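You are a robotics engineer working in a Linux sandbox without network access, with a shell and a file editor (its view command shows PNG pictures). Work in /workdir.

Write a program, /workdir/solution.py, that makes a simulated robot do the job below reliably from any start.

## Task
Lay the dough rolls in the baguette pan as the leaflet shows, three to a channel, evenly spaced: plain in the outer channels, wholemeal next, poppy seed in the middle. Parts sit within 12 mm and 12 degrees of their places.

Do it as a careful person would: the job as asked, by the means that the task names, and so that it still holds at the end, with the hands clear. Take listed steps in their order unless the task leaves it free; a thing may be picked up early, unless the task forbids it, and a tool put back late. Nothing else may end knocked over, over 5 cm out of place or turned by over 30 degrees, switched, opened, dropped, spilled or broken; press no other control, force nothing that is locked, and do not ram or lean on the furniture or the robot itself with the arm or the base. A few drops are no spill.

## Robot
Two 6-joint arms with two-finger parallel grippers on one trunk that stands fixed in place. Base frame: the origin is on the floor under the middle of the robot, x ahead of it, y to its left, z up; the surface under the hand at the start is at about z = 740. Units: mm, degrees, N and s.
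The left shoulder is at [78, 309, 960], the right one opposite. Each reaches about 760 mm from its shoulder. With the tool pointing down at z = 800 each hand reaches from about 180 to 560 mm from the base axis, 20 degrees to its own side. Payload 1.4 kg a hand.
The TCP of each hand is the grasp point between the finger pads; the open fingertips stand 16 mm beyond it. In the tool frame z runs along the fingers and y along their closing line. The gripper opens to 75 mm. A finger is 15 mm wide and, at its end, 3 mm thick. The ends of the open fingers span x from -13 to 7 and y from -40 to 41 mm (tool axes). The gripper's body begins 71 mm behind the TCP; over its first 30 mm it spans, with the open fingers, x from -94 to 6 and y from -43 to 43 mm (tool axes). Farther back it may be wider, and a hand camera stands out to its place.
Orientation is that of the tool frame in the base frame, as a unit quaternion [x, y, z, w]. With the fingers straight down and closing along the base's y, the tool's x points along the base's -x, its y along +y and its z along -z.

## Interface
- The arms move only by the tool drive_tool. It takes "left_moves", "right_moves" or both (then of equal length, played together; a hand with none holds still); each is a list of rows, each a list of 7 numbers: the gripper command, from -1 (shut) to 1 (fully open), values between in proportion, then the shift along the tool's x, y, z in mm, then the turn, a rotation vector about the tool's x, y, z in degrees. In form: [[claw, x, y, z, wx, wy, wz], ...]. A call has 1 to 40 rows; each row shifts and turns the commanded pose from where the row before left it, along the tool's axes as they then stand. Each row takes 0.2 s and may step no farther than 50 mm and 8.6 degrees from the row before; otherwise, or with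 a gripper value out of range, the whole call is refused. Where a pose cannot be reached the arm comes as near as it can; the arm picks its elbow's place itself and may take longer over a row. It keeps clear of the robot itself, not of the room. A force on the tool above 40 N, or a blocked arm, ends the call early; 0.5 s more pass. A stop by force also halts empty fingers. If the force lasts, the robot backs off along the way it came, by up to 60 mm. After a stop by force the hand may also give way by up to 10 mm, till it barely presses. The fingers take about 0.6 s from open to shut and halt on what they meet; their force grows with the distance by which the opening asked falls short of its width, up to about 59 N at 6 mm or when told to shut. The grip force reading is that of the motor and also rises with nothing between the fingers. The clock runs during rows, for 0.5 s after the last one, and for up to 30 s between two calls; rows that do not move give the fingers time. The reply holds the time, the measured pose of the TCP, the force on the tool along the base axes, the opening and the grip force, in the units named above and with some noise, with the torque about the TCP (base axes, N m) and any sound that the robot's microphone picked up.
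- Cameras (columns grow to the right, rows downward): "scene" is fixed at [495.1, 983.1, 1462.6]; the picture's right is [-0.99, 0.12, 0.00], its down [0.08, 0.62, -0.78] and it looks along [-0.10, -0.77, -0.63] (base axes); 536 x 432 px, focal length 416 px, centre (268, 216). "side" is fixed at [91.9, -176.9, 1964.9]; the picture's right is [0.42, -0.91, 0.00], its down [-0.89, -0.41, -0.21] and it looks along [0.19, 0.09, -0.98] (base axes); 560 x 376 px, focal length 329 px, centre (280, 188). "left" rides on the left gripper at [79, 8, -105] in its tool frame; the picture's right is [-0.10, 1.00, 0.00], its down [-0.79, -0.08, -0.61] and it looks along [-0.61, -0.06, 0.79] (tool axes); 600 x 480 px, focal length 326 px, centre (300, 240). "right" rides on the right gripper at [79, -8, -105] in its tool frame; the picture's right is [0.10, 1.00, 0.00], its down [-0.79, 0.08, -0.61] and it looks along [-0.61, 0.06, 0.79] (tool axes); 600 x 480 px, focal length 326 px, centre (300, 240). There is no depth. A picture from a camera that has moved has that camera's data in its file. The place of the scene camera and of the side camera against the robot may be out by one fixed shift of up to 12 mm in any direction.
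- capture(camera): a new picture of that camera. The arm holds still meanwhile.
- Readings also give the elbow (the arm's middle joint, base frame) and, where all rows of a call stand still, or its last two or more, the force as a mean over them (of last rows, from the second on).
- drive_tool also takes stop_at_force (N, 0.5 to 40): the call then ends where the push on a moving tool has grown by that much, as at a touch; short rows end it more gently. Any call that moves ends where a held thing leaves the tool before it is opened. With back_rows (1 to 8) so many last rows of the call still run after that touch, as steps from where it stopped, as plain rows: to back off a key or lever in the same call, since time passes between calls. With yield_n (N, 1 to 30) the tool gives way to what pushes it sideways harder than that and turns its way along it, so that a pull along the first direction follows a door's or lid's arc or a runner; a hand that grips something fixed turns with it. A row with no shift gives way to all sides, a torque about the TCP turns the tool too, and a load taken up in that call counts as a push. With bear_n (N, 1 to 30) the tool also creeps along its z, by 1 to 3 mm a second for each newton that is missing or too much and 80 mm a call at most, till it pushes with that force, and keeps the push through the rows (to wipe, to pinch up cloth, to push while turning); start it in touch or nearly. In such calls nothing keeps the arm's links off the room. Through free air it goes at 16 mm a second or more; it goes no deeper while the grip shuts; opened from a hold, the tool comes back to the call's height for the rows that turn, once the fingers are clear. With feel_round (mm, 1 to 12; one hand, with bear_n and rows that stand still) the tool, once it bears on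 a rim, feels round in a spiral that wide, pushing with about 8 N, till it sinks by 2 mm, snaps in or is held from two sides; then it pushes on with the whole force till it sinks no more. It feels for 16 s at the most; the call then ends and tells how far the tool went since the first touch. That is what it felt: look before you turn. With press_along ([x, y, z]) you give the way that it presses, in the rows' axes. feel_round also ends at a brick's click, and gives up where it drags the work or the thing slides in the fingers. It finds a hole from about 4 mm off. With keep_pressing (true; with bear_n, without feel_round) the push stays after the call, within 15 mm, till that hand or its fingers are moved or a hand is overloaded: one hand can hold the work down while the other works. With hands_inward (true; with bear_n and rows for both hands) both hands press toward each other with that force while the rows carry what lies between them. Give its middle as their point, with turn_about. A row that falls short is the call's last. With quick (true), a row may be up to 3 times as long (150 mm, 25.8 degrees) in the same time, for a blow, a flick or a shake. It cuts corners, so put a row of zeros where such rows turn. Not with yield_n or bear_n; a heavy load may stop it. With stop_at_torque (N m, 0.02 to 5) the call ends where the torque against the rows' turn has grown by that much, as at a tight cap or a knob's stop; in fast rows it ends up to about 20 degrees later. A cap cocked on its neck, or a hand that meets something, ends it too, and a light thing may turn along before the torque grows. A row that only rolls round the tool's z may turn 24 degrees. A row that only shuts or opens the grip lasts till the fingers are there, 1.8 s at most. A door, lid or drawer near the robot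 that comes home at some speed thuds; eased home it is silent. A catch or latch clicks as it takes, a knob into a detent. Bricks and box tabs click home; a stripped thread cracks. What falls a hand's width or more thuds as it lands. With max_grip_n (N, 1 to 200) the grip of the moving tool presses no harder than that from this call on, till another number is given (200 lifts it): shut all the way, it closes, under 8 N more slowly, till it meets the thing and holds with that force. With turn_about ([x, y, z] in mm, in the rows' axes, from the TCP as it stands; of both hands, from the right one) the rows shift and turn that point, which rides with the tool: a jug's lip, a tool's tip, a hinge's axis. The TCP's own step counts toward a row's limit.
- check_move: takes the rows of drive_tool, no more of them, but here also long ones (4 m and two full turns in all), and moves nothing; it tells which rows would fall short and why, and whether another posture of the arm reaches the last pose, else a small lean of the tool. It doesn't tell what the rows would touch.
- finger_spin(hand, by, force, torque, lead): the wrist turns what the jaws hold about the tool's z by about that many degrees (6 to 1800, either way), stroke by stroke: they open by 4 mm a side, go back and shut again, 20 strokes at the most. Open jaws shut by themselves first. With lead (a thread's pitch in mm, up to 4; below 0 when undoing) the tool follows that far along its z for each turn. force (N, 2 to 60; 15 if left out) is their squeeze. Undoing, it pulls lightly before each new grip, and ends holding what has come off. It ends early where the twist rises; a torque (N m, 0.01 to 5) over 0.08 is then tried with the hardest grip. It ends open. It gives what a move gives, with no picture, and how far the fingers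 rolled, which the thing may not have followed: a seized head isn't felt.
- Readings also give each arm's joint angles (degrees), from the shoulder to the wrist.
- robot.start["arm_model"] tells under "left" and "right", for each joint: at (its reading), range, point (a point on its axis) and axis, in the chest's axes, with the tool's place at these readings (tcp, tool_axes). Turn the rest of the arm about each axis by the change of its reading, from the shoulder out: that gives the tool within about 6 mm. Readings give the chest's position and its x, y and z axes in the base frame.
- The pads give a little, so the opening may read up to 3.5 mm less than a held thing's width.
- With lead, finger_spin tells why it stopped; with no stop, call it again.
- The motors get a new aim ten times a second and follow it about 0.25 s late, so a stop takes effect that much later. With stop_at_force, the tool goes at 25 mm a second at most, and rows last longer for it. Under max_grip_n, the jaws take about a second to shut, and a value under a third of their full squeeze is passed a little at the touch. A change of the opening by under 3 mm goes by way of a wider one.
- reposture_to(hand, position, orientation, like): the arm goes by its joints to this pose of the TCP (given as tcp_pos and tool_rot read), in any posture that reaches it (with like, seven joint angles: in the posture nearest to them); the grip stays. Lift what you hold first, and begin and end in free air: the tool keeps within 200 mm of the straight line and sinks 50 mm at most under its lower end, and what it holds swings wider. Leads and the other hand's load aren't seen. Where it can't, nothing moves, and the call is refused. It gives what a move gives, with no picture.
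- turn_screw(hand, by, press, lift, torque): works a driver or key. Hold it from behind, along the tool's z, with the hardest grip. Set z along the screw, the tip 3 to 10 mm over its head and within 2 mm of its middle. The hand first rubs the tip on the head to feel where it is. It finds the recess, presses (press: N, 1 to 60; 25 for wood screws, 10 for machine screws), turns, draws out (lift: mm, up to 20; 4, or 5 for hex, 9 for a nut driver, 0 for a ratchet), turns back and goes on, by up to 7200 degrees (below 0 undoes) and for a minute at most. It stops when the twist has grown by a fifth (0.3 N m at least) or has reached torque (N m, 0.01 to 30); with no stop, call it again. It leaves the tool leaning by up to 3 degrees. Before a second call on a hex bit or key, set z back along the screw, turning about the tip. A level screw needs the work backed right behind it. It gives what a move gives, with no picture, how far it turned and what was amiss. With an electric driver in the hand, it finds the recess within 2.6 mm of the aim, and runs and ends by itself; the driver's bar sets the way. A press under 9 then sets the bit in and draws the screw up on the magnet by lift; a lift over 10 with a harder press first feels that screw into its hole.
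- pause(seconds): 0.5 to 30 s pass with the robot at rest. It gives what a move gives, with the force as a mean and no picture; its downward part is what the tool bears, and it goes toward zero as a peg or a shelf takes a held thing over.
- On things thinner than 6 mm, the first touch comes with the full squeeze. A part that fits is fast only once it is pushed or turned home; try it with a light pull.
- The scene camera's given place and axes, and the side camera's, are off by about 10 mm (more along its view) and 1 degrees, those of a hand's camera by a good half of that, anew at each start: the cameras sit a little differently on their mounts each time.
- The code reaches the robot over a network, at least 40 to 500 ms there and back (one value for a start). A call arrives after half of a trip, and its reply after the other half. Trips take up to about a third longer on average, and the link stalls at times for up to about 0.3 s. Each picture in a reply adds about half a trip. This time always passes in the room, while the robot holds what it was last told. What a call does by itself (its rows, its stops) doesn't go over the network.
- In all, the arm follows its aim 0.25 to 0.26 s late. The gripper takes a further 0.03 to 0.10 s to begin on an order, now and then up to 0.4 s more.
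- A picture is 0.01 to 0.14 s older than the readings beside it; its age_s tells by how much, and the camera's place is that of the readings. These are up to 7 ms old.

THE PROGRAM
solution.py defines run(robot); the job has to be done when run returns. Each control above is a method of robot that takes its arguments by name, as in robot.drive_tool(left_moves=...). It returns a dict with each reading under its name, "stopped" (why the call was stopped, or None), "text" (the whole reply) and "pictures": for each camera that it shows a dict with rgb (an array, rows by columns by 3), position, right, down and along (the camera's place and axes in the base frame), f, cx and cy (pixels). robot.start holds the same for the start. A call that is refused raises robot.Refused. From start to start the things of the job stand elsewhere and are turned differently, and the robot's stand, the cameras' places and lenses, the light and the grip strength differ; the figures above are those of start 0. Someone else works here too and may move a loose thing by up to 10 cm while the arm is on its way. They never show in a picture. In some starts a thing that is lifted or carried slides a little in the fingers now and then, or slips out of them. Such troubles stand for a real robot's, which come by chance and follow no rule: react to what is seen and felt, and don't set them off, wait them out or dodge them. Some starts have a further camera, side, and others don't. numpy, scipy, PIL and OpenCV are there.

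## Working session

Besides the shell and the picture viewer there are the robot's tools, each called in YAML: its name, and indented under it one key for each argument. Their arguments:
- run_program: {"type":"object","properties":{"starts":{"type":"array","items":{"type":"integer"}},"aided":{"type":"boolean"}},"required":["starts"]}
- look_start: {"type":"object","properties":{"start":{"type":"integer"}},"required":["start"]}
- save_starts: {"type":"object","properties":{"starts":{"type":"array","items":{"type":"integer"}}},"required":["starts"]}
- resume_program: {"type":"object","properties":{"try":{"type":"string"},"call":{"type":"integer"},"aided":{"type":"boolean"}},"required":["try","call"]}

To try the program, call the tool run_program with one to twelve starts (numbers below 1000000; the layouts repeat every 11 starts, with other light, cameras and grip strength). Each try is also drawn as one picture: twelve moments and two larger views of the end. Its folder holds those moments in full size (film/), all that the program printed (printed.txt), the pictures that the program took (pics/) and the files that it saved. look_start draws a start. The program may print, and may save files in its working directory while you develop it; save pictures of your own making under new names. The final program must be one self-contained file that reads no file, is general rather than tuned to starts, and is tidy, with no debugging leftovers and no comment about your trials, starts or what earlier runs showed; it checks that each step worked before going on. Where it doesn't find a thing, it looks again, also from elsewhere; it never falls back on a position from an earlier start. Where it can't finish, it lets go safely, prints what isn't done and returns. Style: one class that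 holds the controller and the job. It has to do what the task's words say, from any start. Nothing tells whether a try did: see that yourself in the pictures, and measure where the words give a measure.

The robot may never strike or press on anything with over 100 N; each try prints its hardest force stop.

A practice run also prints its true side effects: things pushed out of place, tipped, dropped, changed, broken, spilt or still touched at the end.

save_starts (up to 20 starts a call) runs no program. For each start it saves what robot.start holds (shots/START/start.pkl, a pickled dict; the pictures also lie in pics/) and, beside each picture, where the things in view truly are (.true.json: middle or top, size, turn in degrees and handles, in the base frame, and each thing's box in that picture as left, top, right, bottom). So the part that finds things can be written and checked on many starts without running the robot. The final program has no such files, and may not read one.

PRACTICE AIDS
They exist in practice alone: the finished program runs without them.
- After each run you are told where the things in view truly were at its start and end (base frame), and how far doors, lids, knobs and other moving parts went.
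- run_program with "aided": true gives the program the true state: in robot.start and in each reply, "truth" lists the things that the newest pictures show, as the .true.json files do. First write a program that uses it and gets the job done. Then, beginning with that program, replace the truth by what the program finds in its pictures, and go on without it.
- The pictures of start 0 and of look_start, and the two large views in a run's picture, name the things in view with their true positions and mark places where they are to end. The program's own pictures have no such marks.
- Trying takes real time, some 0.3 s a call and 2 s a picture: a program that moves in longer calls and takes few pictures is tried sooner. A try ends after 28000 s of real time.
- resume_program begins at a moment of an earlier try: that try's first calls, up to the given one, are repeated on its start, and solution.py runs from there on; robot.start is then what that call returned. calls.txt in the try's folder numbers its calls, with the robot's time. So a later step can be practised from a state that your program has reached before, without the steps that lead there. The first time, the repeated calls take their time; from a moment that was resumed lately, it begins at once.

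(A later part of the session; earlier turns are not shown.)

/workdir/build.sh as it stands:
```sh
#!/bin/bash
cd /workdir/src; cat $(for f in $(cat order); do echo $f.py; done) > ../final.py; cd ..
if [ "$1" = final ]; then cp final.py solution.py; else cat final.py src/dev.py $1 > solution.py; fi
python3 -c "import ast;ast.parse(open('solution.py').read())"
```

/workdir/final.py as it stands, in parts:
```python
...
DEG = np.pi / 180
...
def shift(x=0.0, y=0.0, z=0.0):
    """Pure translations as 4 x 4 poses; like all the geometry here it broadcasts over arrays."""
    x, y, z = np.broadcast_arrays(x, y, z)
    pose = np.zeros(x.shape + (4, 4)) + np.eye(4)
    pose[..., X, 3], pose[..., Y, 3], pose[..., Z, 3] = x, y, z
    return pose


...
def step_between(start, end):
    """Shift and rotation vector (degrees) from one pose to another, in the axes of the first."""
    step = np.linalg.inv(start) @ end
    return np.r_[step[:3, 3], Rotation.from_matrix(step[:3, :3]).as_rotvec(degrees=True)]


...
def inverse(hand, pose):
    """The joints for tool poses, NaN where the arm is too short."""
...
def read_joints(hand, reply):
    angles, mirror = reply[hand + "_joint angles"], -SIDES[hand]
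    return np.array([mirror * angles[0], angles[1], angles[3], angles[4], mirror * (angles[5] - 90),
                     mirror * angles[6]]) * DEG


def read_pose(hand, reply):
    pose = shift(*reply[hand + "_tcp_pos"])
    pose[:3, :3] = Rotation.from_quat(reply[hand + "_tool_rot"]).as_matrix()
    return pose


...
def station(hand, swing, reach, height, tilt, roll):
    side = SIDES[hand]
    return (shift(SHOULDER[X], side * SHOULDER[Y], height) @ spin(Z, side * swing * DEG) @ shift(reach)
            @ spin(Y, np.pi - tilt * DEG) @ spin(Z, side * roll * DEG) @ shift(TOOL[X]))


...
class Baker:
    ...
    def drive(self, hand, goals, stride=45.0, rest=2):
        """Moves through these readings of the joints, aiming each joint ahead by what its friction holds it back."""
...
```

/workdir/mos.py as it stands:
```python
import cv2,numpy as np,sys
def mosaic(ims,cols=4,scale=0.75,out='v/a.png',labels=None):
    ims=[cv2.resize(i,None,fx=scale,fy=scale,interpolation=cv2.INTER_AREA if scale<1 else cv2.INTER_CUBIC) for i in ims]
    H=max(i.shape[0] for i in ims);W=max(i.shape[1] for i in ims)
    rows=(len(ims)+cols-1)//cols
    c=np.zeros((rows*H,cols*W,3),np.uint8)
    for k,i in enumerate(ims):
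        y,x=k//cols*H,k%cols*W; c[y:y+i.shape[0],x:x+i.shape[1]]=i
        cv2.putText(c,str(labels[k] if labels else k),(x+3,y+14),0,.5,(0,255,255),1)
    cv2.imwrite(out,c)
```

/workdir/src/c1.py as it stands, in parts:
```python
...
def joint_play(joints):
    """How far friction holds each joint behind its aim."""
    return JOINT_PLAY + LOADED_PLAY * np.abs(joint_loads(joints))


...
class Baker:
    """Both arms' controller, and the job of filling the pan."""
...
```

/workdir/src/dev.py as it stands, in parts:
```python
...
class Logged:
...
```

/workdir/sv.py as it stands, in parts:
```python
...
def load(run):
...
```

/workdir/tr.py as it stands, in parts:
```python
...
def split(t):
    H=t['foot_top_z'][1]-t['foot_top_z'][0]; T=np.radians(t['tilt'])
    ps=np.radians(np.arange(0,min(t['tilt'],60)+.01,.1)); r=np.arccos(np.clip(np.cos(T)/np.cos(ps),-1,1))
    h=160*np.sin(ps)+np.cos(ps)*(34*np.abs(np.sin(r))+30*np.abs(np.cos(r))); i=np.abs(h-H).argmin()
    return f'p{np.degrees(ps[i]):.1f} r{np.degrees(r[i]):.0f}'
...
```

```bash
cd /workdir; cat lag4.py; cat tr.py; cat rd.py; cat sm.py; cat ed.py; python3 lag4.py 021_start1 left 170-200 | head -60
```

```text
exec(open('off.py').read())
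run,h=sys.argv[1:3]; L=pickle.load(open(f'runs/{run}/log.pkl','rb')); cmd={x:read_pose(x,L[0][2]) for x in SIDES}
for i,(n,k,r) in enumerate(L):
    if n!='drive_tool' or 'time' not in r: continue
    for x in SIDES:
        for row in k.get(x+'_moves',[]):
            s=shift(*row[1:4]); s[:3,:3]=Rotation.from_rotvec(row[4:],degrees=True).as_matrix(); cmd[x]=cmd[x]@s
    if h+'_moves' in k and any(int(a.split('-')[0])<=i<=int(a.split('-')[1]) for a in sys.argv[3:]):
        q=read_joints(h,r); print(i,len(k[h+'_moves']),'q',q/DEG,'lead',(inverse(h,cmd[h])-q)/DEG,'play',(joint_play(q)/DEG)[1:4],'tcp',read_pose(h,r)[:3,3],'cmd-',cmd[h][:3,3]-read_pose(h,r)[:3,3],r['stopped'] and 'STOP')
    if r['stopped']: cmd={x:read_pose(x,r) for x in SIDES}
import pickle,sys,numpy as np
def split(t):
    H=t['foot_top_z'][1]-t['foot_top_z'][0]; T=np.radians(t['tilt'])
    ps=np.radians(np.arange(0,min(t['tilt'],60)+.01,.1)); r=np.arccos(np.clip(np.cos(T)/np.cos(ps),-1,1))
    h=160*np.sin(ps)+np.cos(ps)*(34*np.abs(np.sin(r))+30*np.abs(np.cos(r))); i=np.abs(h-H).argmin()
    return f'p{np.degrees(ps[i]):.1f} r{np.degrees(r[i]):.0f}'
if __name__=='__main__':
  L=pickle.load(open(f'runs/{sys.argv[1]}/log.pkl','rb'))
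  for rng in sys.argv[2:]:
    a,b=map(int,rng.split('-'))
    for i in range(a,b+1):
        n,k,r=L[i]
        if n!='drive_tool' or 'time' not in r: continue
        h='left' if 'left_moves' in k else 'right'; p=np.array(r[h+'_tcp_pos'])
        t=min((t for t in r['truth'] if 'roll' in t['name']),key=lambda t:np.linalg.norm(t['centre']-p))
        print(i,r['time'],h[0],len(k[h+'_moves']),p,'gap',r[h+'_finger_gap'],r[h+'_gripper_force'],'F',r.get(h+'_mean force',r[h+'_force']),'|',t['name'][:2],t['centre'],t['yaw'],'T',t['tilt'],split(t))
import pickle,sys,numpy as np
L=pickle.load(open(f'runs/{sys.argv[1]}/log.pkl','rb')); h=sys.argv[2]
for i in range(int(sys.argv[3]),int(sys.argv[4])+1):
    n,k,r=L[i]
    if 'left_tcp_pos' in r: print(i,len(k.get(h+'_moves',[])),r[h+'_tcp_pos'],'F',r[h+'_force'],'gap',r[h+'_finger_gap'],r['stopped'])
"""sm.py RUN... : outcome of runs"""
import pickle,sys,glob,re,numpy as np
from tr import split
for run in sorted(sum((glob.glob(f'runs/{a}*') for a in sys.argv[1:]),[])):
    T=open(run+'/trace.txt').read().split('\n'); print('==',run,T[-2][:18],'plans',sum('PLAN' in l for l in T),'studies',sum('STUDY' in l for l in T),'seeks',sum(' seek' in l for l in T),'forget',sum('forget' in l for l in T),open(run+'/printed.txt').read().strip()[-200:])
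    out=[]
    for l in T:
        l=re.sub(r'\s+',' ',l).replace('[ ','[').replace('. ',' ').replace('.]',']')
        l=re.sub(r'^ ?[\d.]+ (c\d+) p\d+',r'\1',l); l=re.sub(r' \(\d+s\)','',l)
        if re.search('PLAN',l) and re.search('board|try[1-9]',l) or re.search('STOP|SOUND|REFUSED|forget|ease False|pick False|no step|Error|map |slid',l): out.append(l[:170].replace('; the commanded pose is now the measured one',''))
    print('\n'.join(out[:45]))
def sub(f,a,b,n=1):
    s=open('src/'+f).read(); assert s.count(a)>=1,(f,a); open('src/'+f,'w').write(s.replace(a,b) if n==0 else s.replace(a,b,n))
def cut(f,start,end,new):
    s=open('src/'+f).read(); i=s.index(start); j=s.index(end,i+1) if end else len(s); open('src/'+f,'w').write(s[:i]+new+s[j:])
170 13 q [  1.9  57.8  50.9  65.8   2.3 -88.7] lead [-0.   1.1 -2.8  2.  -0.6 -0.9] play [1.6 1.  0.8] tcp [577.7 266.4 841.4] cmd- [2.7 1.9 2.5] None
171 5 q [  2.2  59.4  54.6  59.7   2.1 -89. ] lead [ 0.1  1.1 -0.7  0.5 -0.4 -0.7] play [1.6 1.  0.8] tcp [582.2 269.6 811.9] cmd- [-0.7  2.7 -6.5] None
173 5 q [  2.2  61.2  55.2  56.2   2.9 -89.2] lead [ 0.1  2.3  0.6 -0.7  0.2 -0.4] play [1.7 1.  0.8] tcp [589.1 267.6 795.6] cmd- [ -6.9   0.1 -22. ] None
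174 5 q [  2.2  62.5  55.3  55.7   3.2 -88.8] lead [ 0.   3.1  0.5 -1.4 -1.1  0.5] play [1.7 1.  0.8] tcp [586.2 267.1 784. ] cmd- [ -7.7   2.9 -29.7] None
175 5 q [  2.2  62.7  54.8  56.1   3.2 -88.9] lead [-0.   2.3 -0.4 -1.8 -1.1 -0.9] play [1.7 1.  0.8] tcp [586.7 266.9 785.1] cmd- [  2.8   3.2 -18.6] None
176 5 q [  2.2  62.8  54.8  56.2   3.2 -88.9] lead [-0.1  2.8  1.3 -1.9 -1.1 -1. ] play [1.7 1.  0.8] tcp [586.6 266.7 783.9] cmd- [ -8.3   2.4 -30.8] None
177 2 q [  2.1  62.5  54.6  56.5   3.5 -88.8] lead [ 0.   3.1  1.5 -2.2 -1.4 -1.1] play [1.7 1.  0.8] tcp [586.4 265.  787.3] cmd- [ -8.1   4.1 -34.2] None
178 8 q [  2.6  54.1  59.3  59.1   3.9 -88.7] lead [ -0.5   1.9 -10.4   8.3  -1.8  -1.1] play [1.6 1.  0.8] tcp [574.7 268.3 837.6] cmd- [ 9.5  1.3 28.2] None
180 16 q [ 59.2 -11.4 104.7  71.4   2.9   4.6] lead [-5.2 -0.7 -5.7  7.5 -4.8 -5. ] play [0.8 1.  0.9] tcp [ 185.5  500.6 1021.2] cmd- [  0.8 -17.8  26.5] None
192 4 q [ 59.1 -11.2 104.8  71.5   2.9   4.3] lead [-5.6  0.6 -7.8  7.4 -4.8 -6.4] play [0.8 1.  0.9] tcp [ 186.   500.1 1020. ] cmd- [  7.8 -12.4  31.1] None
```

```bash
cd /workdir; python3 - <<'E'
import pickle
L=pickle.load(open('runs/021_start1/log.pkl','rb'))
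for i in (174,175,176,177,178):
    n,k,r=L[i]
    print(i,n,len(k.get('left_moves',[])), [[round(x,1) for x in row] for row in k.get('left_moves',[])][:3]); print(r['text'][:900] if i in (176,177,178) else '')
import glob
for f in sorted(glob.glob('runs/*/log.pkl')):
    try: L=pickle.load(open(f,'rb'))
    except Exception as e: continue
    for i,(n,k,r) in enumerate(L):
        if 'text' in r and 'reach' in r['text']:
            print(f,i,[l for l in r['text'].split('\n') if 'reach' in l][:1])
E
```

```text
174 drive_tool 5 [[-1.0, -1.1, 1.7, 6.3, -0.3, -0.3, 0.4], [-1.0, -1.1, 1.8, 6.3, -0.3, -0.3, 0.4], [-1.0, -1.1, 1.8, 6.3, -0.3, -0.3, 0.4]]

175 drive_tool 5 [[-1.0, 0.2, -4.0, -3.7, 0.7, -0.0, -0.4], [-1.0, 0.2, -4.0, -3.7, 0.7, -0.0, -0.4], [-1.0, 0.2, -4.0, -3.7, 0.7, -0.0, -0.4]]

176 drive_tool 5 [[-1.0, 0.0, 4.2, 4.1, -0.8, 0.0, -0.0], [-1.0, 0.0, 4.1, 4.1, -0.8, 0.0, -0.0], [-1.0, 0.0, 4.1, 4.1, -0.8, 0.0, -0.0]]
time: 403.9
left_tcp_pos: [586.6, 266.7, 783.9]
left_tool_rot: [0.711, -0.701, 0.058, -0.02]
left_force: [-8.2, 0.9, 9.5]
left_mean force: [-5.19, 0.22, 9.82]
left_torque: [0.15, -0.01, -0.01]
left_finger_gap: 30.4
left_gripper_force: 8.2
left_joint angles: [-2.2, 62.8, 0.0, 54.8, 56.2, 86.8, 88.9]
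left_elbow: [313.8, 310.1, 1083.1]
right_tcp_pos: [190.6, -487.8, 1056.0]
right_tool_rot: [0.46, 0.879, -0.059, 0.112]
right_force: [0.2, 0.1, -0.6]
right_mean force: [-0.18, -0.04, 0.48]
right_torque: [0.01, -0.02, 0.0]
right_finger_gap: 74.9
right_gripper_force: 0.1
right_joint angles: [-55.2, -10.5, 0.0, 95.8, 80.2, 90.1, 0.2]
right_elbow: [44.8, -280.0, 1222.8]
left joints allow a turn about the tool's z of: [50.0, -20.0]
chest position: [-0.2, -0.1, 960.1]
chest axes: [[1.0, 0.0, 0.0002], [0.0, 1.0, 0.0001], [-0.0002, -0.0001, 1.0]]
177 drive_tool 2 [[0.1, 0, 0, 0, 0, 0, 0], [0.1, 0, 0, 0, 0, 0, 0]]
time: 406.5
left_tcp_pos: [586.4, 265.0, 787.3]
left_tool_rot: [0.71, -0.701, 0.06, -0.019]
left_force: [-0.1, 0.2, -0.2]
left_mean force: [-0.12, -0.01, 0.27]
left_torque: [-0.01, -0.06, -0.01]
left_finger_gap: 39.9
left_gripper_force: 0.1
left_joint angles: [-2.1, 62.5, 0.0, 54.6, 56.5, 86.5, 88.8]
left_elbow: [317.4, 310.8, 1080.8]
left hand out of reach, approached as far as the arm can: row 1 (row 1: the arm can't take that pose from this posture; short by 0.0 mm and 3.0 degrees)
right_tcp_pos: [190.6, -487.8, 1056.0]
right_tool_rot: [0.46, 0.879, -0.059, 0.112]
right_force: [-0.3, -0.2, 0.2]
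right_mean force: [-0.02, 0.05, 0.3]
right_torque: [0.01, -0.01, 0.01]
right_finger_gap: 74.9
right_gripper_force: 0.0
right_joint angles: [-55.2, -10.5, 0.0, 95.8, 80.2, 90.1, 0.2]
right_elbow: [44.8, -280.0, 1222.8]
left joints allow a turn about the tool's z of: [50.0, -20.0]
chest position:
178 drive_tool 8 [[0.1, 0.7, -6.0, -18.3, 1.2, -0.0, 0.1], [0.1, 0.7, -5.6, -18.4, 1.2, -0.0, 0.1], [0.1, 0.8, -5.3, -18.5, 1.2, -0.0, 0.1]]
time: 409.1
left_tcp_pos: [574.7, 268.3, 837.6]
left_tool_rot: [0.712, -0.699, 0.069, -0.025]
left_force: [1.8, -0.8, -2.2]
left_mean force: [0.33, -0.47, -1.93]
left_torque: [0.0, -0.02, 0.04]
left_finger_gap: 39.9
left_gripper_force: 0.2
left_joint angles: [-2.6, 54.1, 0.0, 59.3, 59.1, 86.1, 88.7]
left_elbow: [294.3, 310.9, 1118.7]
right_tcp_pos: [190.6, -487.8, 1056.0]
right_tool_rot: [0.46, 0.879, -0.059, 0.112]
right_force: [0.0, 0.2, -0.2]
right_mean force: [0.15, -0.34, -0.1]
right_torque: [0.01, -0.01, 0.0]
right_finger_gap: 74.9
right_gripper_force: 0.1
right_joint angles: [-55.2, -10.5, 0.0, 95.8, 80.2, 90.1, 0.2]
right_elbow: [44.8, -280.0, 1222.8]
left joints allow a turn about the tool's z of: [60.0, -20.0]
chest position: [-0.0, -0.0, 960.1]
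chest axes: [[1.0, 0.0, 0.0], [0.0, 1.0, 0.0], [0.0, 0.0, 1.0]]
runs/005_start7/log.pkl 64 ['left hand out of reach, approached as far as the arm can: row 18 (row 18: the arm would meet the other arm; short by 11.0 mm and 7.0 degrees)']
runs/005_start7/log.pkl 67 ['left hand out of reach, approached as far as the arm can: row 1 (row 1: the arm would meet the other arm; short by 38.0 mm and 0.0 degrees)']
runs/005_start7/log.pkl 70 ['left hand out of reach, approached as far as the arm can: row 8 (row 8: joint 4 at its end (1 is at the shoulder); short by 11.0 mm and 3.0 degrees)']
runs/005_start7/log.pkl 73 ['left hand out of reach, approached as far as the arm can: row 5 (row 5: joint 4 at its end (1 is at the shoulder); short by 34.0 mm and 8.0 degrees)']
runs/007_start7/log.pkl 190 ['right hand out of reach, approached as far as the arm can: row 1 (row 1: joint 4 at its end (1 is at the shoulder); short by 10.0 mm and 5.0 degrees)']
runs/007_start7/log.pkl 195 ['right hand out of reach, approached as far as the arm can: row 1 (row 1: joint 4 at its end (1 is at the shoulder); short by 14.0 mm and 7.0 degrees)']
runs/007_start7/log.pkl 211 ["right hand out of reach, approached as far as the arm can: row 5 (row 5: the arm would meet the robot's body; short by 6.0 mm and 2.0 degrees)"]
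runs/007_start7/log.pkl 219 ['right hand out of reach, approached as far as the arm can: row 6 (row 6: joint 4 at its end (1 is at the shoulder); short by 5.0 mm and 7.0 degrees)']
runs/007_start7/log.pkl 221 ['right hand out of reach, approached as far as the arm can: row 1 (row 1: joint 4 at its end (1 is at the shoulder); short by 15.0 mm and 6.0 degrees)']
runs/007_start7/log.pkl 226 ['right hand out of reach, approached as far as the arm can: row 1 (row 1: joint 4 at its end (1 is at the shoulder); short by 15.0 mm and 6.0 degrees)']
runs/007_start7/log.pkl 235 ['right hand out of reach, approached as far as the arm can: row 2 (row 2: joint 4 at its end (1 is at the shoulder); short by 14.0 mm and 7.0 degrees)']
runs/007_start7/log.pkl 240 ["right hand out of reach, approached as far as the arm can: row 4 (row 4: the arm would meet the robot's body; short by 12.0 mm and 6.0 degrees)"]
runs/007_start7/log.pkl 242 ['right hand out of reach, approached as far as the arm can: row 3 (row 3: joint 4 at its end (1 is at the shoulder); short by 5.0 mm and 2.0 degrees)']
runs/007_start7/log.pkl 248 ['right hand out of reach, approached as far as the arm can: row 1 (row 1: joint 4 at its end (1 is at the shoulder); short by 9.0 mm and 7.0 degrees)']
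runs/007_start7/log.pkl 250 ['right hand out of reach, approached as far as the arm can: row 2 (row 2: joint 4 at its end (1 is at the shoulder); short by 6.0 mm and 4.0 degrees)']
runs/012_start3/log.pkl 64 ["left hand would fall short: row 1 (row 1: the arm would meet the robot's body; short by 149.0 mm and 35.0 degrees; no clear posture reaches the last pose from here; it does with the tool turned by [0.0, 15.0, 0.0] degrees about the base axes)"]
runs/012_start3/log.pkl 65 ["left hand would fall short: row 1 (row 1: the arm would meet the robot's body; short by 82.0 mm and 19.0 degrees; another posture of the arm reaches the last pose)"]
runs/012_start3/log.pkl 66 ['every row is in reach']
runs/012_start3/log.pkl 67 ['every row is in reach']
runs/012_start3/log.pkl 68 ["left hand would fall short: row 1 (row 1: the arm would meet the robot's body; short by 109.0 mm and 27.0 degrees; no clear posture reaches the last pose from here; it does with the tool turned by [0.0, 15.0, 0.0] degrees about the base axes)"]
runs/012_start3/log.pkl 69 ["left hand would fall short: row 1 (row 1: the arm would meet the robot's body; short by 332.0 mm and 91.0 degrees; no clear posture reaches the last pose from here; it does with the tool turned by [0.0, 15.0, 0.0] degrees about the base axes)"]
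runs/012_start3/log.pkl 70 ["left hand would fall short: row 1 (row 1: the arm would meet the robot's body; short by 297.0 mm and 82.0 degrees; another posture of the arm reaches the last pose)"]
runs/012_start3/log.pkl 71 ['every row is in reach']
runs/012_start3/log.pkl 72 ['every row is in reach']
runs/012_start3/log.pkl 73 ["left hand would fall short: row 1 (row 1: the arm would meet the robot's body; short by 265.0 mm and 75.0 degrees; no clear posture reaches the last pose from here; it does with the tool turned by [0.0, 15.0, 0.0] degrees about the base axes)"]
runs/012_start3/log.pkl 74 ["left hand would fall short: row 1 (row 1: the arm would meet the robot's body; short by 260.0 mm and 84.0 degrees; no clear posture reaches the last pose from here; it does with the tool turned by [0.0, 15.0, 0.0] degrees about the base axes)"]
runs/012_start3/log.pkl 75 ["left hand would fall short: row 1 (row 1: the arm would meet the robot's body; short by 60.0 mm and 19.0 degrees; another posture of the arm reaches the last pose)"]
runs/012_start3/log.pkl 76 ['every row is in reach']
runs/012_start3/log.pkl 77 ['every row is in reach']
runs/012_start3/log.pkl 78 ["left hand would fall short: row 1 (row 1: the arm would meet the robot's body; short by 81.0 mm and 27.0 degrees; no clear posture reaches the last pose from here; it does with the tool turned by [0.0, 15.0, 0.0] degrees about the base axes)"]
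runs/012_start3/log.pkl 79 ["left hand would fall short: row 1 (row 1: the arm would meet the robot's body; short by 91.0 mm and 35.0 degrees; no clear posture reaches the last pose from here; it does with the tool turned by [0.0, 15.0, 0.0] degrees about the base axes)"]
runs/012_start3/log.pkl 80 ["left hand would fall short: row 1 (row 1: the arm would meet the robot's body; short by 50.0 mm and 19.0 degrees; another posture of the arm reaches the last pose)"]
runs/012_start3/log.pkl 81 ['every row is in reach']
runs/012_start3/log.pkl 82 ['every row is in reach']
runs/012_start3/log.pkl 83 ["left hand would fall short: row 1 (row 1: the arm would meet the robot's body; short by 70.0 mm and 28.0 degrees; no clear posture reaches the last pose from here; it does with the tool turned by [0.0, 15.0, 0.0] degrees about the base axes)"]
runs/012_start3/log.pkl 84 ["left hand would fall short: row 1 (row 1: the arm would meet the robot's body; short by 66.0 mm and 7.0 degrees; another posture of the arm reaches the last pose)"]
runs/012_start3/log.pkl 85 ['every row is in reach']
runs/012_start3/log.pkl 86 ["left hand would fall short: row 1 (row 1: the arm would meet the robot's body; short by 128.0 mm and 14.0 degrees; another posture of the arm reaches the last pose)"]
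runs/012_start3/log.pkl 87 ["left hand would fall short: row 1 (row 1: the arm would meet the robot's body; short by 45.0 mm and 19.0 degrees; another posture of the arm reaches the last pose)"]
runs/012_start3/log.pkl 88 ['every row is in reach']
runs/012_start3/log.pkl 89 ['every row is in reach']
runs/012_start3/log.pkl 90 ["left hand would fall short: row 1 (row 1: the arm would meet the robot's body; short by 62.0 mm and 27.0 degrees; no clear posture reaches the last pose from here; it does with the tool turned by [0.0, 15.0, 0.0] degrees about the base axes)"]
runs/012_start3/log.pkl 91 ["left hand would fall short: row 1 (row 1: the arm would meet the robot's body; short by 64.0 mm and 7.0 degrees; another posture of the arm reaches the last pose)"]
runs/012_start3/log.pkl 92 ['every row is in reach']
runs/012_start3/log.pkl 93 ['every row is in reach']
runs/012_start3/log.pkl 94 ["left hand would fall short: row 1 (row 1: the arm would meet the robot's body; short by 119.0 mm and 15.0 degrees; no clear posture reaches the last pose from here; it does with the tool turned by [-10.0, 11.0, 3.0] degrees about the base axes)"]
runs/012_start3/log.pkl 95 ["left hand would fall short: row 1 (row 1: the arm would meet the robot's body; short by 42.0 mm and 19.0 degrees; another posture of the arm reaches the last pose)"]
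runs/012_start3/log.pkl 96 ['every row is in reach']
runs/012_start3/log.pkl 97 ['every row is in reach']
runs/012_start3/log.pkl 98 ["left hand would fall short: row 1 (row 1: the arm would meet the robot's body; short by 56.0 mm and 27.0 degrees; no clear posture reaches the last pose from here; it does with the tool turned by [0.0, 15.0, 0.0] degrees about the base axes)"]
runs/012_start3/log.pkl 99 ["left hand would fall short: row 1 (row 1: the arm would meet the robot's body; short by 87.0 mm and 10.0 degrees; no clear posture reaches the last pose from here; it does with the tool turned by [0.0, 15.0, 0.0] degrees about the base axes)"]
runs/012_start3/log.pkl 100 ["left hand would fall short: row 1 (row 1: the arm would meet the robot's body; short by 59.0 mm and 7.0 degrees; another posture of the arm reaches the last pose)"]
runs/012_start3/log.pkl 101 ['every row is in reach']
runs/012_start3/log.pkl 102 ['every row is in reach']
runs/012_start3/log.pkl 103 ["left hand would fall short: row 1 (row 1: the arm would meet the robot's body; short by 109.0 mm and 15.0 degrees; no clear posture reaches the last pose from here; it does with the tool turned by [-10.0, 11.0, 3.0] degrees about the base axes)"]
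runs/012_start3/log.pkl 104 ['every row is in reach']
runs/012_start3/log.pkl 105 ['every row is in reach']
runs/012_start3/log.pkl 106 ["left hand would fall short: row 1 (row 1: the arm would meet the robot's body; short by 69.0 mm and 9.0 degrees; no clear posture reaches the last pose from here; it does with the tool turned by [0.0, 15.0, 0.0] degrees about the base axes)"]
runs/012_start3/log.pkl 107 ["left hand would fall short: row 1 (row 1: the arm would meet the robot's body; short by 54.0 mm and 7.0 degrees; another posture of the arm reaches the last pose)"]
runs/012_start3/log.pkl 108 ['every row is in reach']
runs/012_start3/log.pkl 109 ['every row is in reach']
runs/012_start3/log.pkl 110 ["left hand would fall short: row 1 (row 1: the arm would meet the robot's body; short by 71.0 mm and 10.0 degrees; no clear posture reaches the last pose from here; it does with the tool turned by [-10.0, 11.0, 3.0] degrees about the base axes)"]
runs/012_start3/log.pkl 111 ['every row is in reach']
runs/012_start3/log.pkl 112 ['every row is in reach']
runs/012_start3/log.pkl 113 ['every row is in reach']
runs/012_start3/log.pkl 114 ['every row is in reach']
runs/012_start3/log.pkl 115 ['every row is in reach']
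runs/012_start3/log.pkl 116 ['every row is in reach']
runs/012_start3/log.pkl 117 ['every row is in reach']
runs/012_start3/log.pkl 118 ['every row is in reach']
runs/012_start3/log.pkl 119 ['every row is in reach']
runs/012_start3/log.pkl 120 ['every row is in reach']
runs/012_start3/log.pkl 121 ['every row is in reach']
runs/012_start3/log.pkl 122 ['every row is in reach']
runs/012_start3/log.pkl 123 ['every row is in reach']
runs/012_start3/log.pkl 124 ['every row is in reach']
runs/012_start3/log.pkl 125 ['every row is in reach']
runs/012_start3/log.pkl 126 ['every row is in reach']
runs/012_start3/log.pkl 127 ['every row is in reach']
runs/012_start3/log.pkl 128 ['every row is in reach']
runs/012_start3/log.pkl 129 ['every row is in reach']
runs/012_start3/log.pkl 130 ['every row is in reach']
runs/012_start3/log.pkl 131 ['every row is in reach']
runs/012_start3/log.pkl 132 ['every row is in reach']
runs/012_start3/log.pkl 133 ['every row is in reach']
runs/012_start3/log.pkl 134 ['every row is in reach']
runs/012_start3/log.pkl 135 ['every row is in reach']
runs/012_start3/log.pkl 136 ['every row is in reach']
runs/012_start3/log.pkl 137 ['every row is in reach']
runs/012_start3/log.pkl 138 ['every row is in reach']
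runs/012_start3/log.pkl 139 ['every row is in reach']
runs/012_start3/log.pkl 140 ['every row is in reach']
runs/012_start3/log.pkl 141 ['every row is in reach']
runs/012_start3/log.pkl 142 ['every row is in reach']
runs/012_start3/log.pkl 143 ['every row is in reach']
< truncated lines 169-265 >
... 5 (row 5: the arm would meet the robot's body; short by 78.0 mm and 0.0 degrees; no clear posture reaches the last pose from here)"]
runs/013_start3/log.pkl 98 ["left hand would fall short: row 5 (row 5: the arm would meet the robot's body; short by 69.0 mm and 0.0 degrees; no clear posture reaches the last pose from here)"]
runs/013_start3/log.pkl 99 ["left hand would fall short: row 5 (row 5: the arm would meet the robot's body; short by 58.0 mm and 0.0 degrees; no clear posture reaches the last pose from here)"]
runs/013_start3/log.pkl 100 ["left hand would fall short: row 5 (row 5: the arm would meet the robot's body; short by 54.0 mm and 0.0 degrees; no clear posture reaches the last pose from here)"]
runs/013_start3/log.pkl 101 ["left hand would fall short: row 5 (row 5: the arm would meet the robot's body; short by 52.0 mm and 0.0 degrees; no clear posture reaches the last pose from here)"]
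runs/013_start3/log.pkl 102 ["left hand would fall short: row 5 (row 5: the arm would meet the robot's body; short by 49.0 mm and 0.0 degrees; no clear posture reaches the last pose from here)"]
runs/013_start3/log.pkl 103 ["left hand would fall short: row 5 (row 5: the arm would meet the robot's body; short by 48.0 mm and 0.0 degrees; no clear posture reaches the last pose from here)"]
runs/013_start3/log.pkl 104 ["left hand would fall short: row 5 (row 5: the arm would meet the robot's body; short by 45.0 mm and 0.0 degrees; no clear posture reaches the last pose from here)"]
runs/013_start3/log.pkl 105 ['left hand would fall short: row 5 (row 5: joint 6 at its end (1 is at the shoulder); short by 161.0 mm and 0.0 degrees; no clear posture reaches the last pose from here)']
runs/013_start3/log.pkl 106 ['left hand would fall short: row 5 (row 5: joint 6 at its end (1 is at the shoulder); short by 120.0 mm and 0.0 degrees; no clear posture reaches the last pose from here)']
runs/013_start3/log.pkl 107 ['left hand would fall short: row 5 (row 5: joint 6 at its end (1 is at the shoulder); short by 72.0 mm and 0.0 degrees; no clear posture reaches the last pose from here)']
runs/013_start3/log.pkl 108 ["left hand would fall short: row 5 (row 5: the arm would meet the robot's body; short by 57.0 mm and 0.0 degrees; no clear posture reaches the last pose from here)"]
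runs/013_start3/log.pkl 109 ["left hand would fall short: row 5 (row 5: the arm would meet the robot's body; short by 53.0 mm and 0.0 degrees; no clear posture reaches the last pose from here)"]
runs/013_start3/log.pkl 110 ["left hand would fall short: row 5 (row 5: the arm would meet the robot's body; short by 51.0 mm and 0.0 degrees; no clear posture reaches the last pose from here)"]
runs/013_start3/log.pkl 111 ["left hand would fall short: row 5 (row 5: the arm would meet the robot's body; short by 49.0 mm and 0.0 degrees; no clear posture reaches the last pose from here)"]
runs/013_start3/log.pkl 112 ["left hand would fall short: row 5 (row 5: the arm would meet the robot's body; short by 78.0 mm and 0.0 degrees; no clear posture reaches the last pose from here)"]
runs/013_start3/log.pkl 113 ["left hand would fall short: row 5 (row 5: the arm would meet the robot's body; short by 76.0 mm and 0.0 degrees; no clear posture reaches the last pose from here)"]
runs/013_start3/log.pkl 114 ["left hand would fall short: row 5 (row 5: the arm would meet the robot's body; short by 71.0 mm and 0.0 degrees; no clear posture reaches the last pose from here)"]
runs/013_start3/log.pkl 115 ["left hand would fall short: row 5 (row 5: the arm would meet the robot's body; short by 71.0 mm and 0.0 degrees; no clear posture reaches the last pose from here)"]
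runs/013_start3/log.pkl 116 ["left hand would fall short: row 5 (row 5: the arm would meet the robot's body; short by 67.0 mm and 0.0 degrees; no clear posture reaches the last pose from here)"]
runs/013_start3/log.pkl 117 ["left hand would fall short: row 5 (row 5: the arm would meet the robot's body; short by 66.0 mm and 0.0 degrees; no clear posture reaches the last pose from here)"]
runs/013_start3/log.pkl 118 ["left hand would fall short: row 5 (row 5: the arm would meet the robot's body; short by 64.0 mm and 0.0 degrees; no clear posture reaches the last pose from here)"]
runs/013_start3/log.pkl 119 ["left hand would fall short: row 5 (row 5: the arm would meet the robot's body; short by 56.0 mm and 0.0 degrees; no clear posture reaches the last pose from here)"]
runs/013_start3/log.pkl 120 ["left hand would fall short: row 5 (row 5: the arm would meet the robot's body; short by 78.0 mm and 0.0 degrees; no clear posture reaches the last pose from here)"]
runs/013_start3/log.pkl 121 ["left hand would fall short: row 5 (row 5: the arm would meet the robot's body; short by 69.0 mm and 0.0 degrees; no clear posture reaches the last pose from here)"]
runs/013_start3/log.pkl 122 ["left hand would fall short: row 5 (row 5: the arm would meet the robot's body; short by 58.0 mm and 0.0 degrees; no clear posture reaches the last pose from here)"]
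runs/013_start3/log.pkl 123 ["left hand would fall short: row 5 (row 5: the arm would meet the robot's body; short by 54.0 mm and 0.0 degrees; no clear posture reaches the last pose from here)"]
runs/013_start3/log.pkl 124 ["left hand would fall short: row 5 (row 5: the arm would meet the robot's body; short by 52.0 mm and 0.0 degrees; no clear posture reaches the last pose from here)"]
runs/013_start3/log.pkl 125 ["left hand would fall short: row 5 (row 5: the arm would meet the robot's body; short by 49.0 mm and 0.0 degrees; no clear posture reaches the last pose from here)"]
runs/013_start3/log.pkl 126 ["left hand would fall short: row 5 (row 5: the arm would meet the robot's body; short by 48.0 mm and 0.0 degrees; no clear posture reaches the last pose from here)"]
runs/013_start3/log.pkl 127 ["left hand would fall short: row 5 (row 5: the arm would meet the robot's body; short by 46.0 mm and 0.0 degrees; no clear posture reaches the last pose from here)"]
runs/013_start3/log.pkl 128 ["left hand would fall short: row 5 (row 5: the arm would meet the robot's body; short by 78.0 mm and 0.0 degrees; no clear posture reaches the last pose from here)"]
runs/013_start3/log.pkl 129 ["left hand would fall short: row 5 (row 5: the arm would meet the robot's body; short by 69.0 mm and 0.0 degrees; no clear posture reaches the last pose from here)"]
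runs/013_start3/log.pkl 130 ["left hand would fall short: row 5 (row 5: the arm would meet the robot's body; short by 58.0 mm and 0.0 degrees; no clear posture reaches the last pose from here)"]
runs/013_start3/log.pkl 131 ["left hand would fall short: row 5 (row 5: the arm would meet the robot's body; short by 54.0 mm and 0.0 degrees; no clear posture reaches the last pose from here)"]
runs/013_start3/log.pkl 132 ["left hand would fall short: row 5 (row 5: the arm would meet the robot's body; short by 51.0 mm and 0.0 degrees; no clear posture reaches the last pose from here)"]
runs/013_start3/log.pkl 133 ["left hand would fall short: row 5 (row 5: the arm would meet the robot's body; short by 49.0 mm and 0.0 degrees; no clear posture reaches the last pose from here)"]
runs/013_start3/log.pkl 134 ["left hand would fall short: row 5 (row 5: the arm would meet the robot's body; short by 48.0 mm and 0.0 degrees; no clear posture reaches the last pose from here)"]
runs/013_start3/log.pkl 135 ["left hand would fall short: row 5 (row 5: the arm would meet the robot's body; short by 44.0 mm and 0.0 degrees; no clear posture reaches the last pose from here)"]
runs/013_start3/log.pkl 136 ["left hand would fall short: row 5 (row 5: the arm would meet the robot's body; short by 78.0 mm and 0.0 degrees; no clear posture reaches the last pose from here)"]
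runs/013_start3/log.pkl 137 ["left hand would fall short: row 5 (row 5: the arm would meet the robot's body; short by 69.0 mm and 0.0 degrees; no clear posture reaches the last pose from here)"]
runs/013_start3/log.pkl 138 ["left hand would fall short: row 5 (row 5: the arm would meet the robot's body; short by 58.0 mm and 0.0 degrees; no clear posture reaches the last pose from here)"]
runs/013_start3/log.pkl 139 ["left hand would fall short: row 5 (row 5: the arm would meet the robot's body; short by 54.0 mm and 0.0 degrees; no clear posture reaches the last pose from here)"]
runs/013_start3/log.pkl 140 ["left hand would fall short: row 5 (row 5: the arm would meet the robot's body; short by 51.0 mm and 0.0 degrees; no clear posture reaches the last pose from here)"]
runs/013_start3/log.pkl 141 ["left hand would fall short: row 5 (row 5: the arm would meet the robot's body; short by 49.0 mm and 0.0 degrees; no clear posture reaches the last pose from here)"]
runs/013_start3/log.pkl 142 ["left hand would fall short: row 5 (row 5: the arm would meet the robot's body; short by 46.0 mm and 0.0 degrees; no clear posture reaches the last pose from here)"]
runs/013_start3/log.pkl 143 ["left hand would fall short: row 5 (row 5: the arm would meet the robot's body; short by 46.0 mm and 0.0 degrees; no clear posture reaches the last pose from here)"]
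runs/013_start3/log.pkl 144 ["left hand would fall short: row 5 (row 5: the arm would meet the robot's body; short by 78.0 mm and 0.0 degrees; no clear posture reaches the last pose from here)"]
runs/013_start3/log.pkl 145 ["left hand would fall short: row 5 (row 5: the arm would meet the robot's body; short by 68.0 mm and 0.0 degrees; no clear posture reaches the last pose from here)"]
runs/013_start3/log.pkl 146 ["left hand would fall short: row 5 (row 5: the arm would meet the robot's body; short by 56.0 mm and 0.0 degrees; no clear posture reaches the last pose from here)"]
runs/013_start3/log.pkl 147 ["left hand would fall short: row 5 (row 5: the arm would meet the robot's body; short by 54.0 mm and 0.0 degrees; no clear posture reaches the last pose from here)"]
runs/013_start3/log.pkl 148 ["left hand would fall short: row 5 (row 5: the arm would meet the robot's body; short by 51.0 mm and 0.0 degrees; no clear posture reaches the last pose from here)"]
runs/013_start3/log.pkl 149 ["left hand would fall short: row 5 (row 5: the arm would meet the robot's body; short by 49.0 mm and 0.0 degrees; no clear posture reaches the last pose from here)"]
runs/013_start3/log.pkl 150 ["left hand would fall short: row 5 (row 5: the arm would meet the robot's body; short by 48.0 mm and 0.0 degrees; no clear posture reaches the last pose from here)"]
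runs/013_start3/log.pkl 151 ['left hand would fall short: row 4, 5 (row 4: joint 4 at its end (1 is at the shoulder); short by 24.0 mm and 11.0 degrees; no clear posture reaches the last pose from here)']
runs/013_start3/log.pkl 152 ['left hand would fall short: row 5 (row 5: joint 6 at its end (1 is at the shoulder); short by 159.0 mm and 0.0 degrees; no clear posture reaches the last pose from here)']
runs/013_start3/log.pkl 153 ['left hand would fall short: row 5 (row 5: joint 6 at its end (1 is at the shoulder); short by 131.0 mm and 0.0 degrees; no clear posture reaches the last pose from here)']
runs/013_start3/log.pkl 154 ['left hand would fall short: row 5 (row 5: joint 6 at its end (1 is at the shoulder); short by 107.0 mm and 0.0 degrees; no clear posture reaches the last pose from here)']
runs/013_start3/log.pkl 155 ['left hand would fall short: row 5 (row 5: joint 6 at its end (1 is at the shoulder); short by 83.0 mm and 0.0 degrees; no clear posture reaches the last pose from here)']
runs/013_start3/log.pkl 156 ['left hand would fall short: row 5 (row 5: joint 6 at its end (1 is at the shoulder); short by 58.0 mm and 0.0 degrees; no clear posture reaches the last pose from here; it does with the tool turned by [-16.0, 21.0, 14.0] degrees about the base axes)']
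runs/013_start3/log.pkl 157 ['every row is in reach']
runs/013_start3/log.pkl 158 ['every row is in reach']
runs/013_start3/log.pkl 159 ['every row is in reach']
runs/013_start3/log.pkl 160 ['every row is in reach']
runs/013_start3/log.pkl 161 ['every row is in reach']
runs/013_start3/log.pkl 162 ['every row is in reach']
runs/013_start3/log.pkl 163 ['every row is in reach']
runs/013_start3/log.pkl 164 ["left hand would fall short: row 5 (row 5: the arm would meet the robot's body; short by 78.0 mm and 0.0 degrees; no clear posture reaches the last pose from here)"]
runs/013_start3/log.pkl 165 ["left hand would fall short: row 5 (row 5: the arm would meet the robot's body; short by 79.0 mm and 0.0 degrees; no clear posture reaches the last pose from here)"]
runs/013_start3/log.pkl 166 ["left hand would fall short: row 5 (row 5: the arm would meet the robot's body; short by 62.0 mm and 0.0 degrees; no clear posture reaches the last pose from here)"]
runs/013_start3/log.pkl 167 ['every row is in reach']
runs/013_start3/log.pkl 168 ['every row is in reach']
runs/013_start3/log.pkl 169 ['every row is in reach']
runs/013_start3/log.pkl 170 ["left hand would fall short: row 5 (row 5: the arm would meet the robot's body; short by 72.0 mm and 0.0 degrees; no clear posture reaches the last pose from here)"]
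runs/013_start3/log.pkl 171 ["left hand would fall short: row 5 (row 5: the arm would meet the robot's body; short by 72.0 mm and 0.0 degrees; no clear posture reaches the last pose from here)"]
runs/013_start3/log.pkl 172 ["left hand would fall short: row 5 (row 5: the arm would meet the robot's body; short by 61.0 mm and 0.0 degrees; no clear posture reaches the last pose from here)"]
runs/013_start3/log.pkl 173 ['every row is in reach']
runs/013_start3/log.pkl 174 ['every row is in reach']
runs/013_start3/log.pkl 175 ['every row is in reach']
runs/013_start3/log.pkl 176 ["left hand would fall short: row 5 (row 5: the arm would meet the robot's body; short by 41.0 mm and 0.0 degrees; no clear posture reaches the last pose from here)"]
runs/013_start3/log.pkl 177 ["left hand would fall short: row 5 (row 5: the arm would meet the robot's body; short by 41.0 mm and 0.0 degrees; no clear posture reaches the last pose from here)"]
runs/013_start3/log.pkl 178 ["left hand would fall short: row 5 (row 5: the arm would meet the robot's body; short by 41.0 mm and 0.0 degrees; no clear posture reaches the last pose from here)"]
runs/013_start3/log.pkl 179 ['every row is in reach']
runs/013_start3/log.pkl 180 ['every row is in reach']
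runs/013_start3/log.pkl 181 ['every row is in reach']
runs/018_start0/log.pkl 122 ["right hand out of reach, approached as far as the arm can: row 2 (row 2: the arm would meet the robot's body; short by 7.0 mm and 1.0 degrees)"]
runs/018_start5/log.pkl 597 ["left hand out of reach, approached as far as the arm can: row 2 (row 2: the arm can't take that pose from this posture; short by 11.0 mm and 1.0 degrees)"]
runs/021_start1/log.pkl 177 ["left hand out of reach, approached as far as the arm can: row 1 (row 1: the arm can't take that pose from this posture; short by 0.0 mm and 3.0 degrees)"]
```

```bash
cd /workdir; cat > lag5.py <<'E'
exec(open('off.py').read())
from scipy.optimize import least_squares
run,h,c=sys.argv[1],sys.argv[2],int(sys.argv[3]); L=pickle.load(open(f'runs/{run}/log.pkl','rb'))
def S(row):
    s=shift(*row[1:4]); s[:3,:3]=Rotation.from_rotvec(row[4:],degrees=True).as_matrix(); return s
cmd=read_pose(h,L[0][2]); after=[]; rel=None
for i,(n,k,r) in enumerate(L):
    if n!='drive_tool' or 'time' not in r: continue
    for row in k.get(h+'_moves',[]):
        if rel is None: cmd=cmd@S(row)
        else: rel=rel@S(row)
    if i==c: rel=np.eye(4); meas=read_pose(h,r); before=read_pose(h,[x for x in L[:i] if 'left_tcp_pos' in x[2]][-1][2])
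    elif rel is not None:
        if r['stopped'] or 'out of reach' in r['text']: break
        if h+'_moves' in k and abs(r[h+'_force'][2])<4: after.append((rel.copy(),read_joints(h,r)))
    elif r['stopped']: cmd=read_pose(h,r)
R=np.array([a for a,b in after]); Q=np.array([b for a,b in after])
def res(p): return np.nan_to_num((inverse(h,cmd@S([0,*p])@R)-Q)/joint_play(Q),nan=5).ravel()
f=least_squares(res,np.zeros(6),loss='soft_l1'); T=cmd@S([0,*f.x])
print(len(after),'D',f.x,'rms',np.sqrt((f.fun**2).mean()).round(2),'rms0',np.sqrt((res(np.zeros(6))**2).mean()).round(2))
print('measured - cmd',step_between(cmd,meas),' before',step_between(cmd,before))
print('base shift of fit',T[:3,3]-cmd[:3,3],'meas',meas[:3,3]-cmd[:3,3])
E
python3 lag5.py 021_start1 left 177;  python3 lag5.py 018_start0 right 122; python3 lag5.py 018_start5 left 597; python3 lag5.py 021_start1 left 100
```

```text
51 D [-0.2  2.7  9.3  2.1  1.6  1.2] rms 1.07 rms0 6.26
measured - cmd [  5.6 -10.3 -33.4   2.3   1.4   1.2]  before [  3.8 -10.3 -30.    2.3   1.1   1.1]
base shift of fit [-2.1 -0.2 -9.4] meas [ 8.1 -4.1 34.2]
66 D [  2.5   1.7 -18.5  -0.7   1.    0.1] rms 0.93 rms0 2.48
measured - cmd [ -2.2   2.3 -22.3  -0.8   0.1   0.1]  before [ -2.8   2.9 -26.8  -0.8   0.3   0.2]
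base shift of fit [ 1.9  1.9 18.5] meas [ 2.1 -2.9 22.3]
49 D [  1.8   5.  -29.   -0.6   0.2   0.5] rms 1.16 rms0 2.39
measured - cmd [ 10.1  10.4 -39.2  -2.    1.5  -0.9]  before [  7.8   4.2 -39.4  -0.8   1.2  -0.9]
base shift of fit [-3.5 -1.5 29.3] meas [-1.2  5.4 41.5]
50 D [ 1.1  4.   7.  -0.6 -0.1 -0.1] rms 0.92 rms0 1.31
measured - cmd [ 4.4  6.8 -2.7 -0.4  1.3  0.6]  before [ 7.1 10.  -3.2 -0.9  1.9  0.7]
base shift of fit [-3.6  0.1 -7.4] meas [-7.2 -4.1  1.7]
```

```bash
cd /workdir; cat > exp10.py <<'E'
def run(robot):
    L = Logged(robot); B = Baker(L); h = 'left'
    def tour():
        for st in [(15, 480, 900, 15, 10), (-10, 330, 960, 0, -60), (25, 400, 1000, 12, 60), (0, 450, 880, 5, -20)]:
            B.drive(h, [inverse(h, station(h, *st))]); q = read_joints(h, B.reply)
            print('lead', (B.arms[h].aim - q) / DEG, 'play', joint_play(q) / DEG)
    tour()
    for rep in range(2):
        B.reply = L.drive_tool(left_moves=[[1, 5, 5, -20, 2, 2, 2]])
        r0 = B.reply; t0 = r0['time']
        try:
            B.reply = L.reposture_to(hand=h, position=list(r0[h + '_tcp_pos']), orientation=list(r0[h + '_tool_rot']), like=list(r0[h + '_joint angles']))
            print('dt', B.reply['time'] - t0, 'moved', step_between(read_pose(h, r0), read_pose(h, B.reply)), [l for l in B.reply['text'].split('\n') if not l.startswith(('left_', 'right_', 'chest', 'time'))][:4], B.reply['stopped'])
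        except L.Refused as e: print('refused', e)
        B.arms[h].aim = read_joints(h, r0)
        tour()
    _pickle.dump(L.log, open('log.pkl', 'wb'))
E
./build.sh exp10.py
```

```text
(no output)
```

run_program:
  starts: [3]
  aided: true

```text
start 3: the program ran to its end; ended at 35 s after 16 calls; force stops 0; side effects: none; picture: runs/022_start3/film.png
truly, at the start (base frame, mm): five channel baguette pan middle [330.0, 45.0, 757.0], turned -90.0 degrees; plain dough roll middle [159.0, 507.0, 767.0], turned -88.0 degrees; poppy seed dough roll middle [217.0, 506.0, 767.0], turned -91.0 degrees; wholemeal dough roll middle [276.0, 512.0, 767.0], turned -88.0 degrees; plain dough roll middle [334.0, 515.0, 767.0], turned -88.0 degrees; wholemeal dough roll middle [666.0, 326.0, 756.0], turned 14.0 degrees; wholemeal dough roll middle [683.0, 465.0, 755.0], turned 98.0 degrees; plain dough roll middle [448.0, 519.0, 767.0], turned -48.0 degrees; poppy seed dough roll middle [569.0, 512.0, 767.0], turned -89.0 degrees; wholemeal dough roll middle [195.0, -386.0, 767.0], turned -94.0 degrees; plain dough roll middle [253.0, -387.0, 767.0], turned -93.0 degrees; plain dough roll middle [312.0, -388.0, 767.0], turned -96.0 degrees; poppy seed dough roll middle [363.0, -459.0, 767.0], turned 87.0 degrees; wholemeal dough roll middle [429.0, -396.0, 767.0], turned -95.0 degrees; plain dough roll middle [527.0, -463.0, 767.0], turned 33.0 degrees; wholemeal dough roll middle [675.0, -294.0, 755.0], turned 127.0 degrees
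truly, at the end (base frame, mm): five channel baguette pan middle [330.0, 45.0, 757.0], turned -90.0 degrees; plain dough roll middle [159.0, 507.0, 767.0], turned -88.0 degrees; poppy seed dough roll middle [217.0, 506.0, 767.0], turned -91.0 degrees; wholemeal dough roll middle [276.0, 512.0, 767.0], turned -88.0 degrees; plain dough roll middle [334.0, 515.0, 767.0], turned -88.0 degrees; wholemeal dough roll middle [666.0, 326.0, 756.0], turned 14.0 degrees; wholemeal dough roll middle [683.0, 465.0, 755.0], turned 98.0 degrees; plain dough roll middle [448.0, 519.0, 767.0], turned -48.0 degrees; poppy seed dough roll middle [569.0, 512.0, 767.0], turned -89.0 degrees; wholemeal dough roll middle [195.0, -386.0, 767.0], turned -94.0 degrees; plain dough roll middle [253.0, -387.0, 767.0], turned -93.0 degrees; plain dough roll middle [312.0, -388.0, 767.0], turned -96.0 degrees; poppy seed dough roll middle [363.0, -459.0, 767.0], turned 87.0 degrees; wholemeal dough roll middle [429.0, -396.0, 767.0], turned -95.0 degrees; plain dough roll middle [527.0, -463.0, 767.0], turned 33.0 degrees; wholemeal dough roll middle [675.0, -294.0, 755.0], turned 127.0 degrees
lead [-0.3  1.6 -2.  -0.5  0.4 -1.3] play [0.2 1.4 1.  0.9 0.6 0.9]
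lead [-0.2 -0.7  0.6  0.8 -0.6 -1.2] play [0.2 1.1 1.  0.8 0.6 0.9]
lead [ 0.2  0.8 -0.6 -1.   0.2  1. ] play [0.2 1.2 1.  0.9 0.6 0.9]
lead [-0.   1.6 -1.4 -1.   0.5 -1.3] play [0.2 1.4 1.  0.8 0.6 0.9]
dt 0.9000000000000004 moved [ 2.6 -0.4 -0.8  0.1  0.6  0.2] [] None
lead [ 0.3 -2.1  1.3 -1.  -0.2  1.2] play [0.2 1.4 1.  0.9 0.6 0.9]
lead [-0.1 -0.9  0.5  1.   0.2 -1. ] play [0.2 1.1 1.  0.8 0.6 0.9]
lead [ 0.3  0.9 -0.7 -1.3  0.1  1.4] play [0.2 1.2 1.  0.9 0.6 0.9]
lead [ 0.   1.  -0.6 -1.2  0.6 -0.8] play [0.2 1.4 1.  0.8 0.6 0.9]
dt 0.9000000000000021 moved [ 2.  -0.2 -0.2  0.3  0.5  0.2] [] None
lead [ 0.1 -1.9  0.6 -1.  -0.3  1. ] play [0.2 1.4 1.  0.9 0.6 0.9]
lead [-0.2 -1.6  1.2  0.8  0.1 -1. ] play [0.2 1.1 1.  0.8 0.6 0.9]
lead [-0.1  0.6 -0.7 -1.1 -0.   1.1] play [0.2 1.2 1.  0.8 0.6 0.9]
lead [ 0.   1.7 -1.7 -1.   0.3 -1.1] play [0.2 1.4 1.  0.8 0.6 0.9]
```

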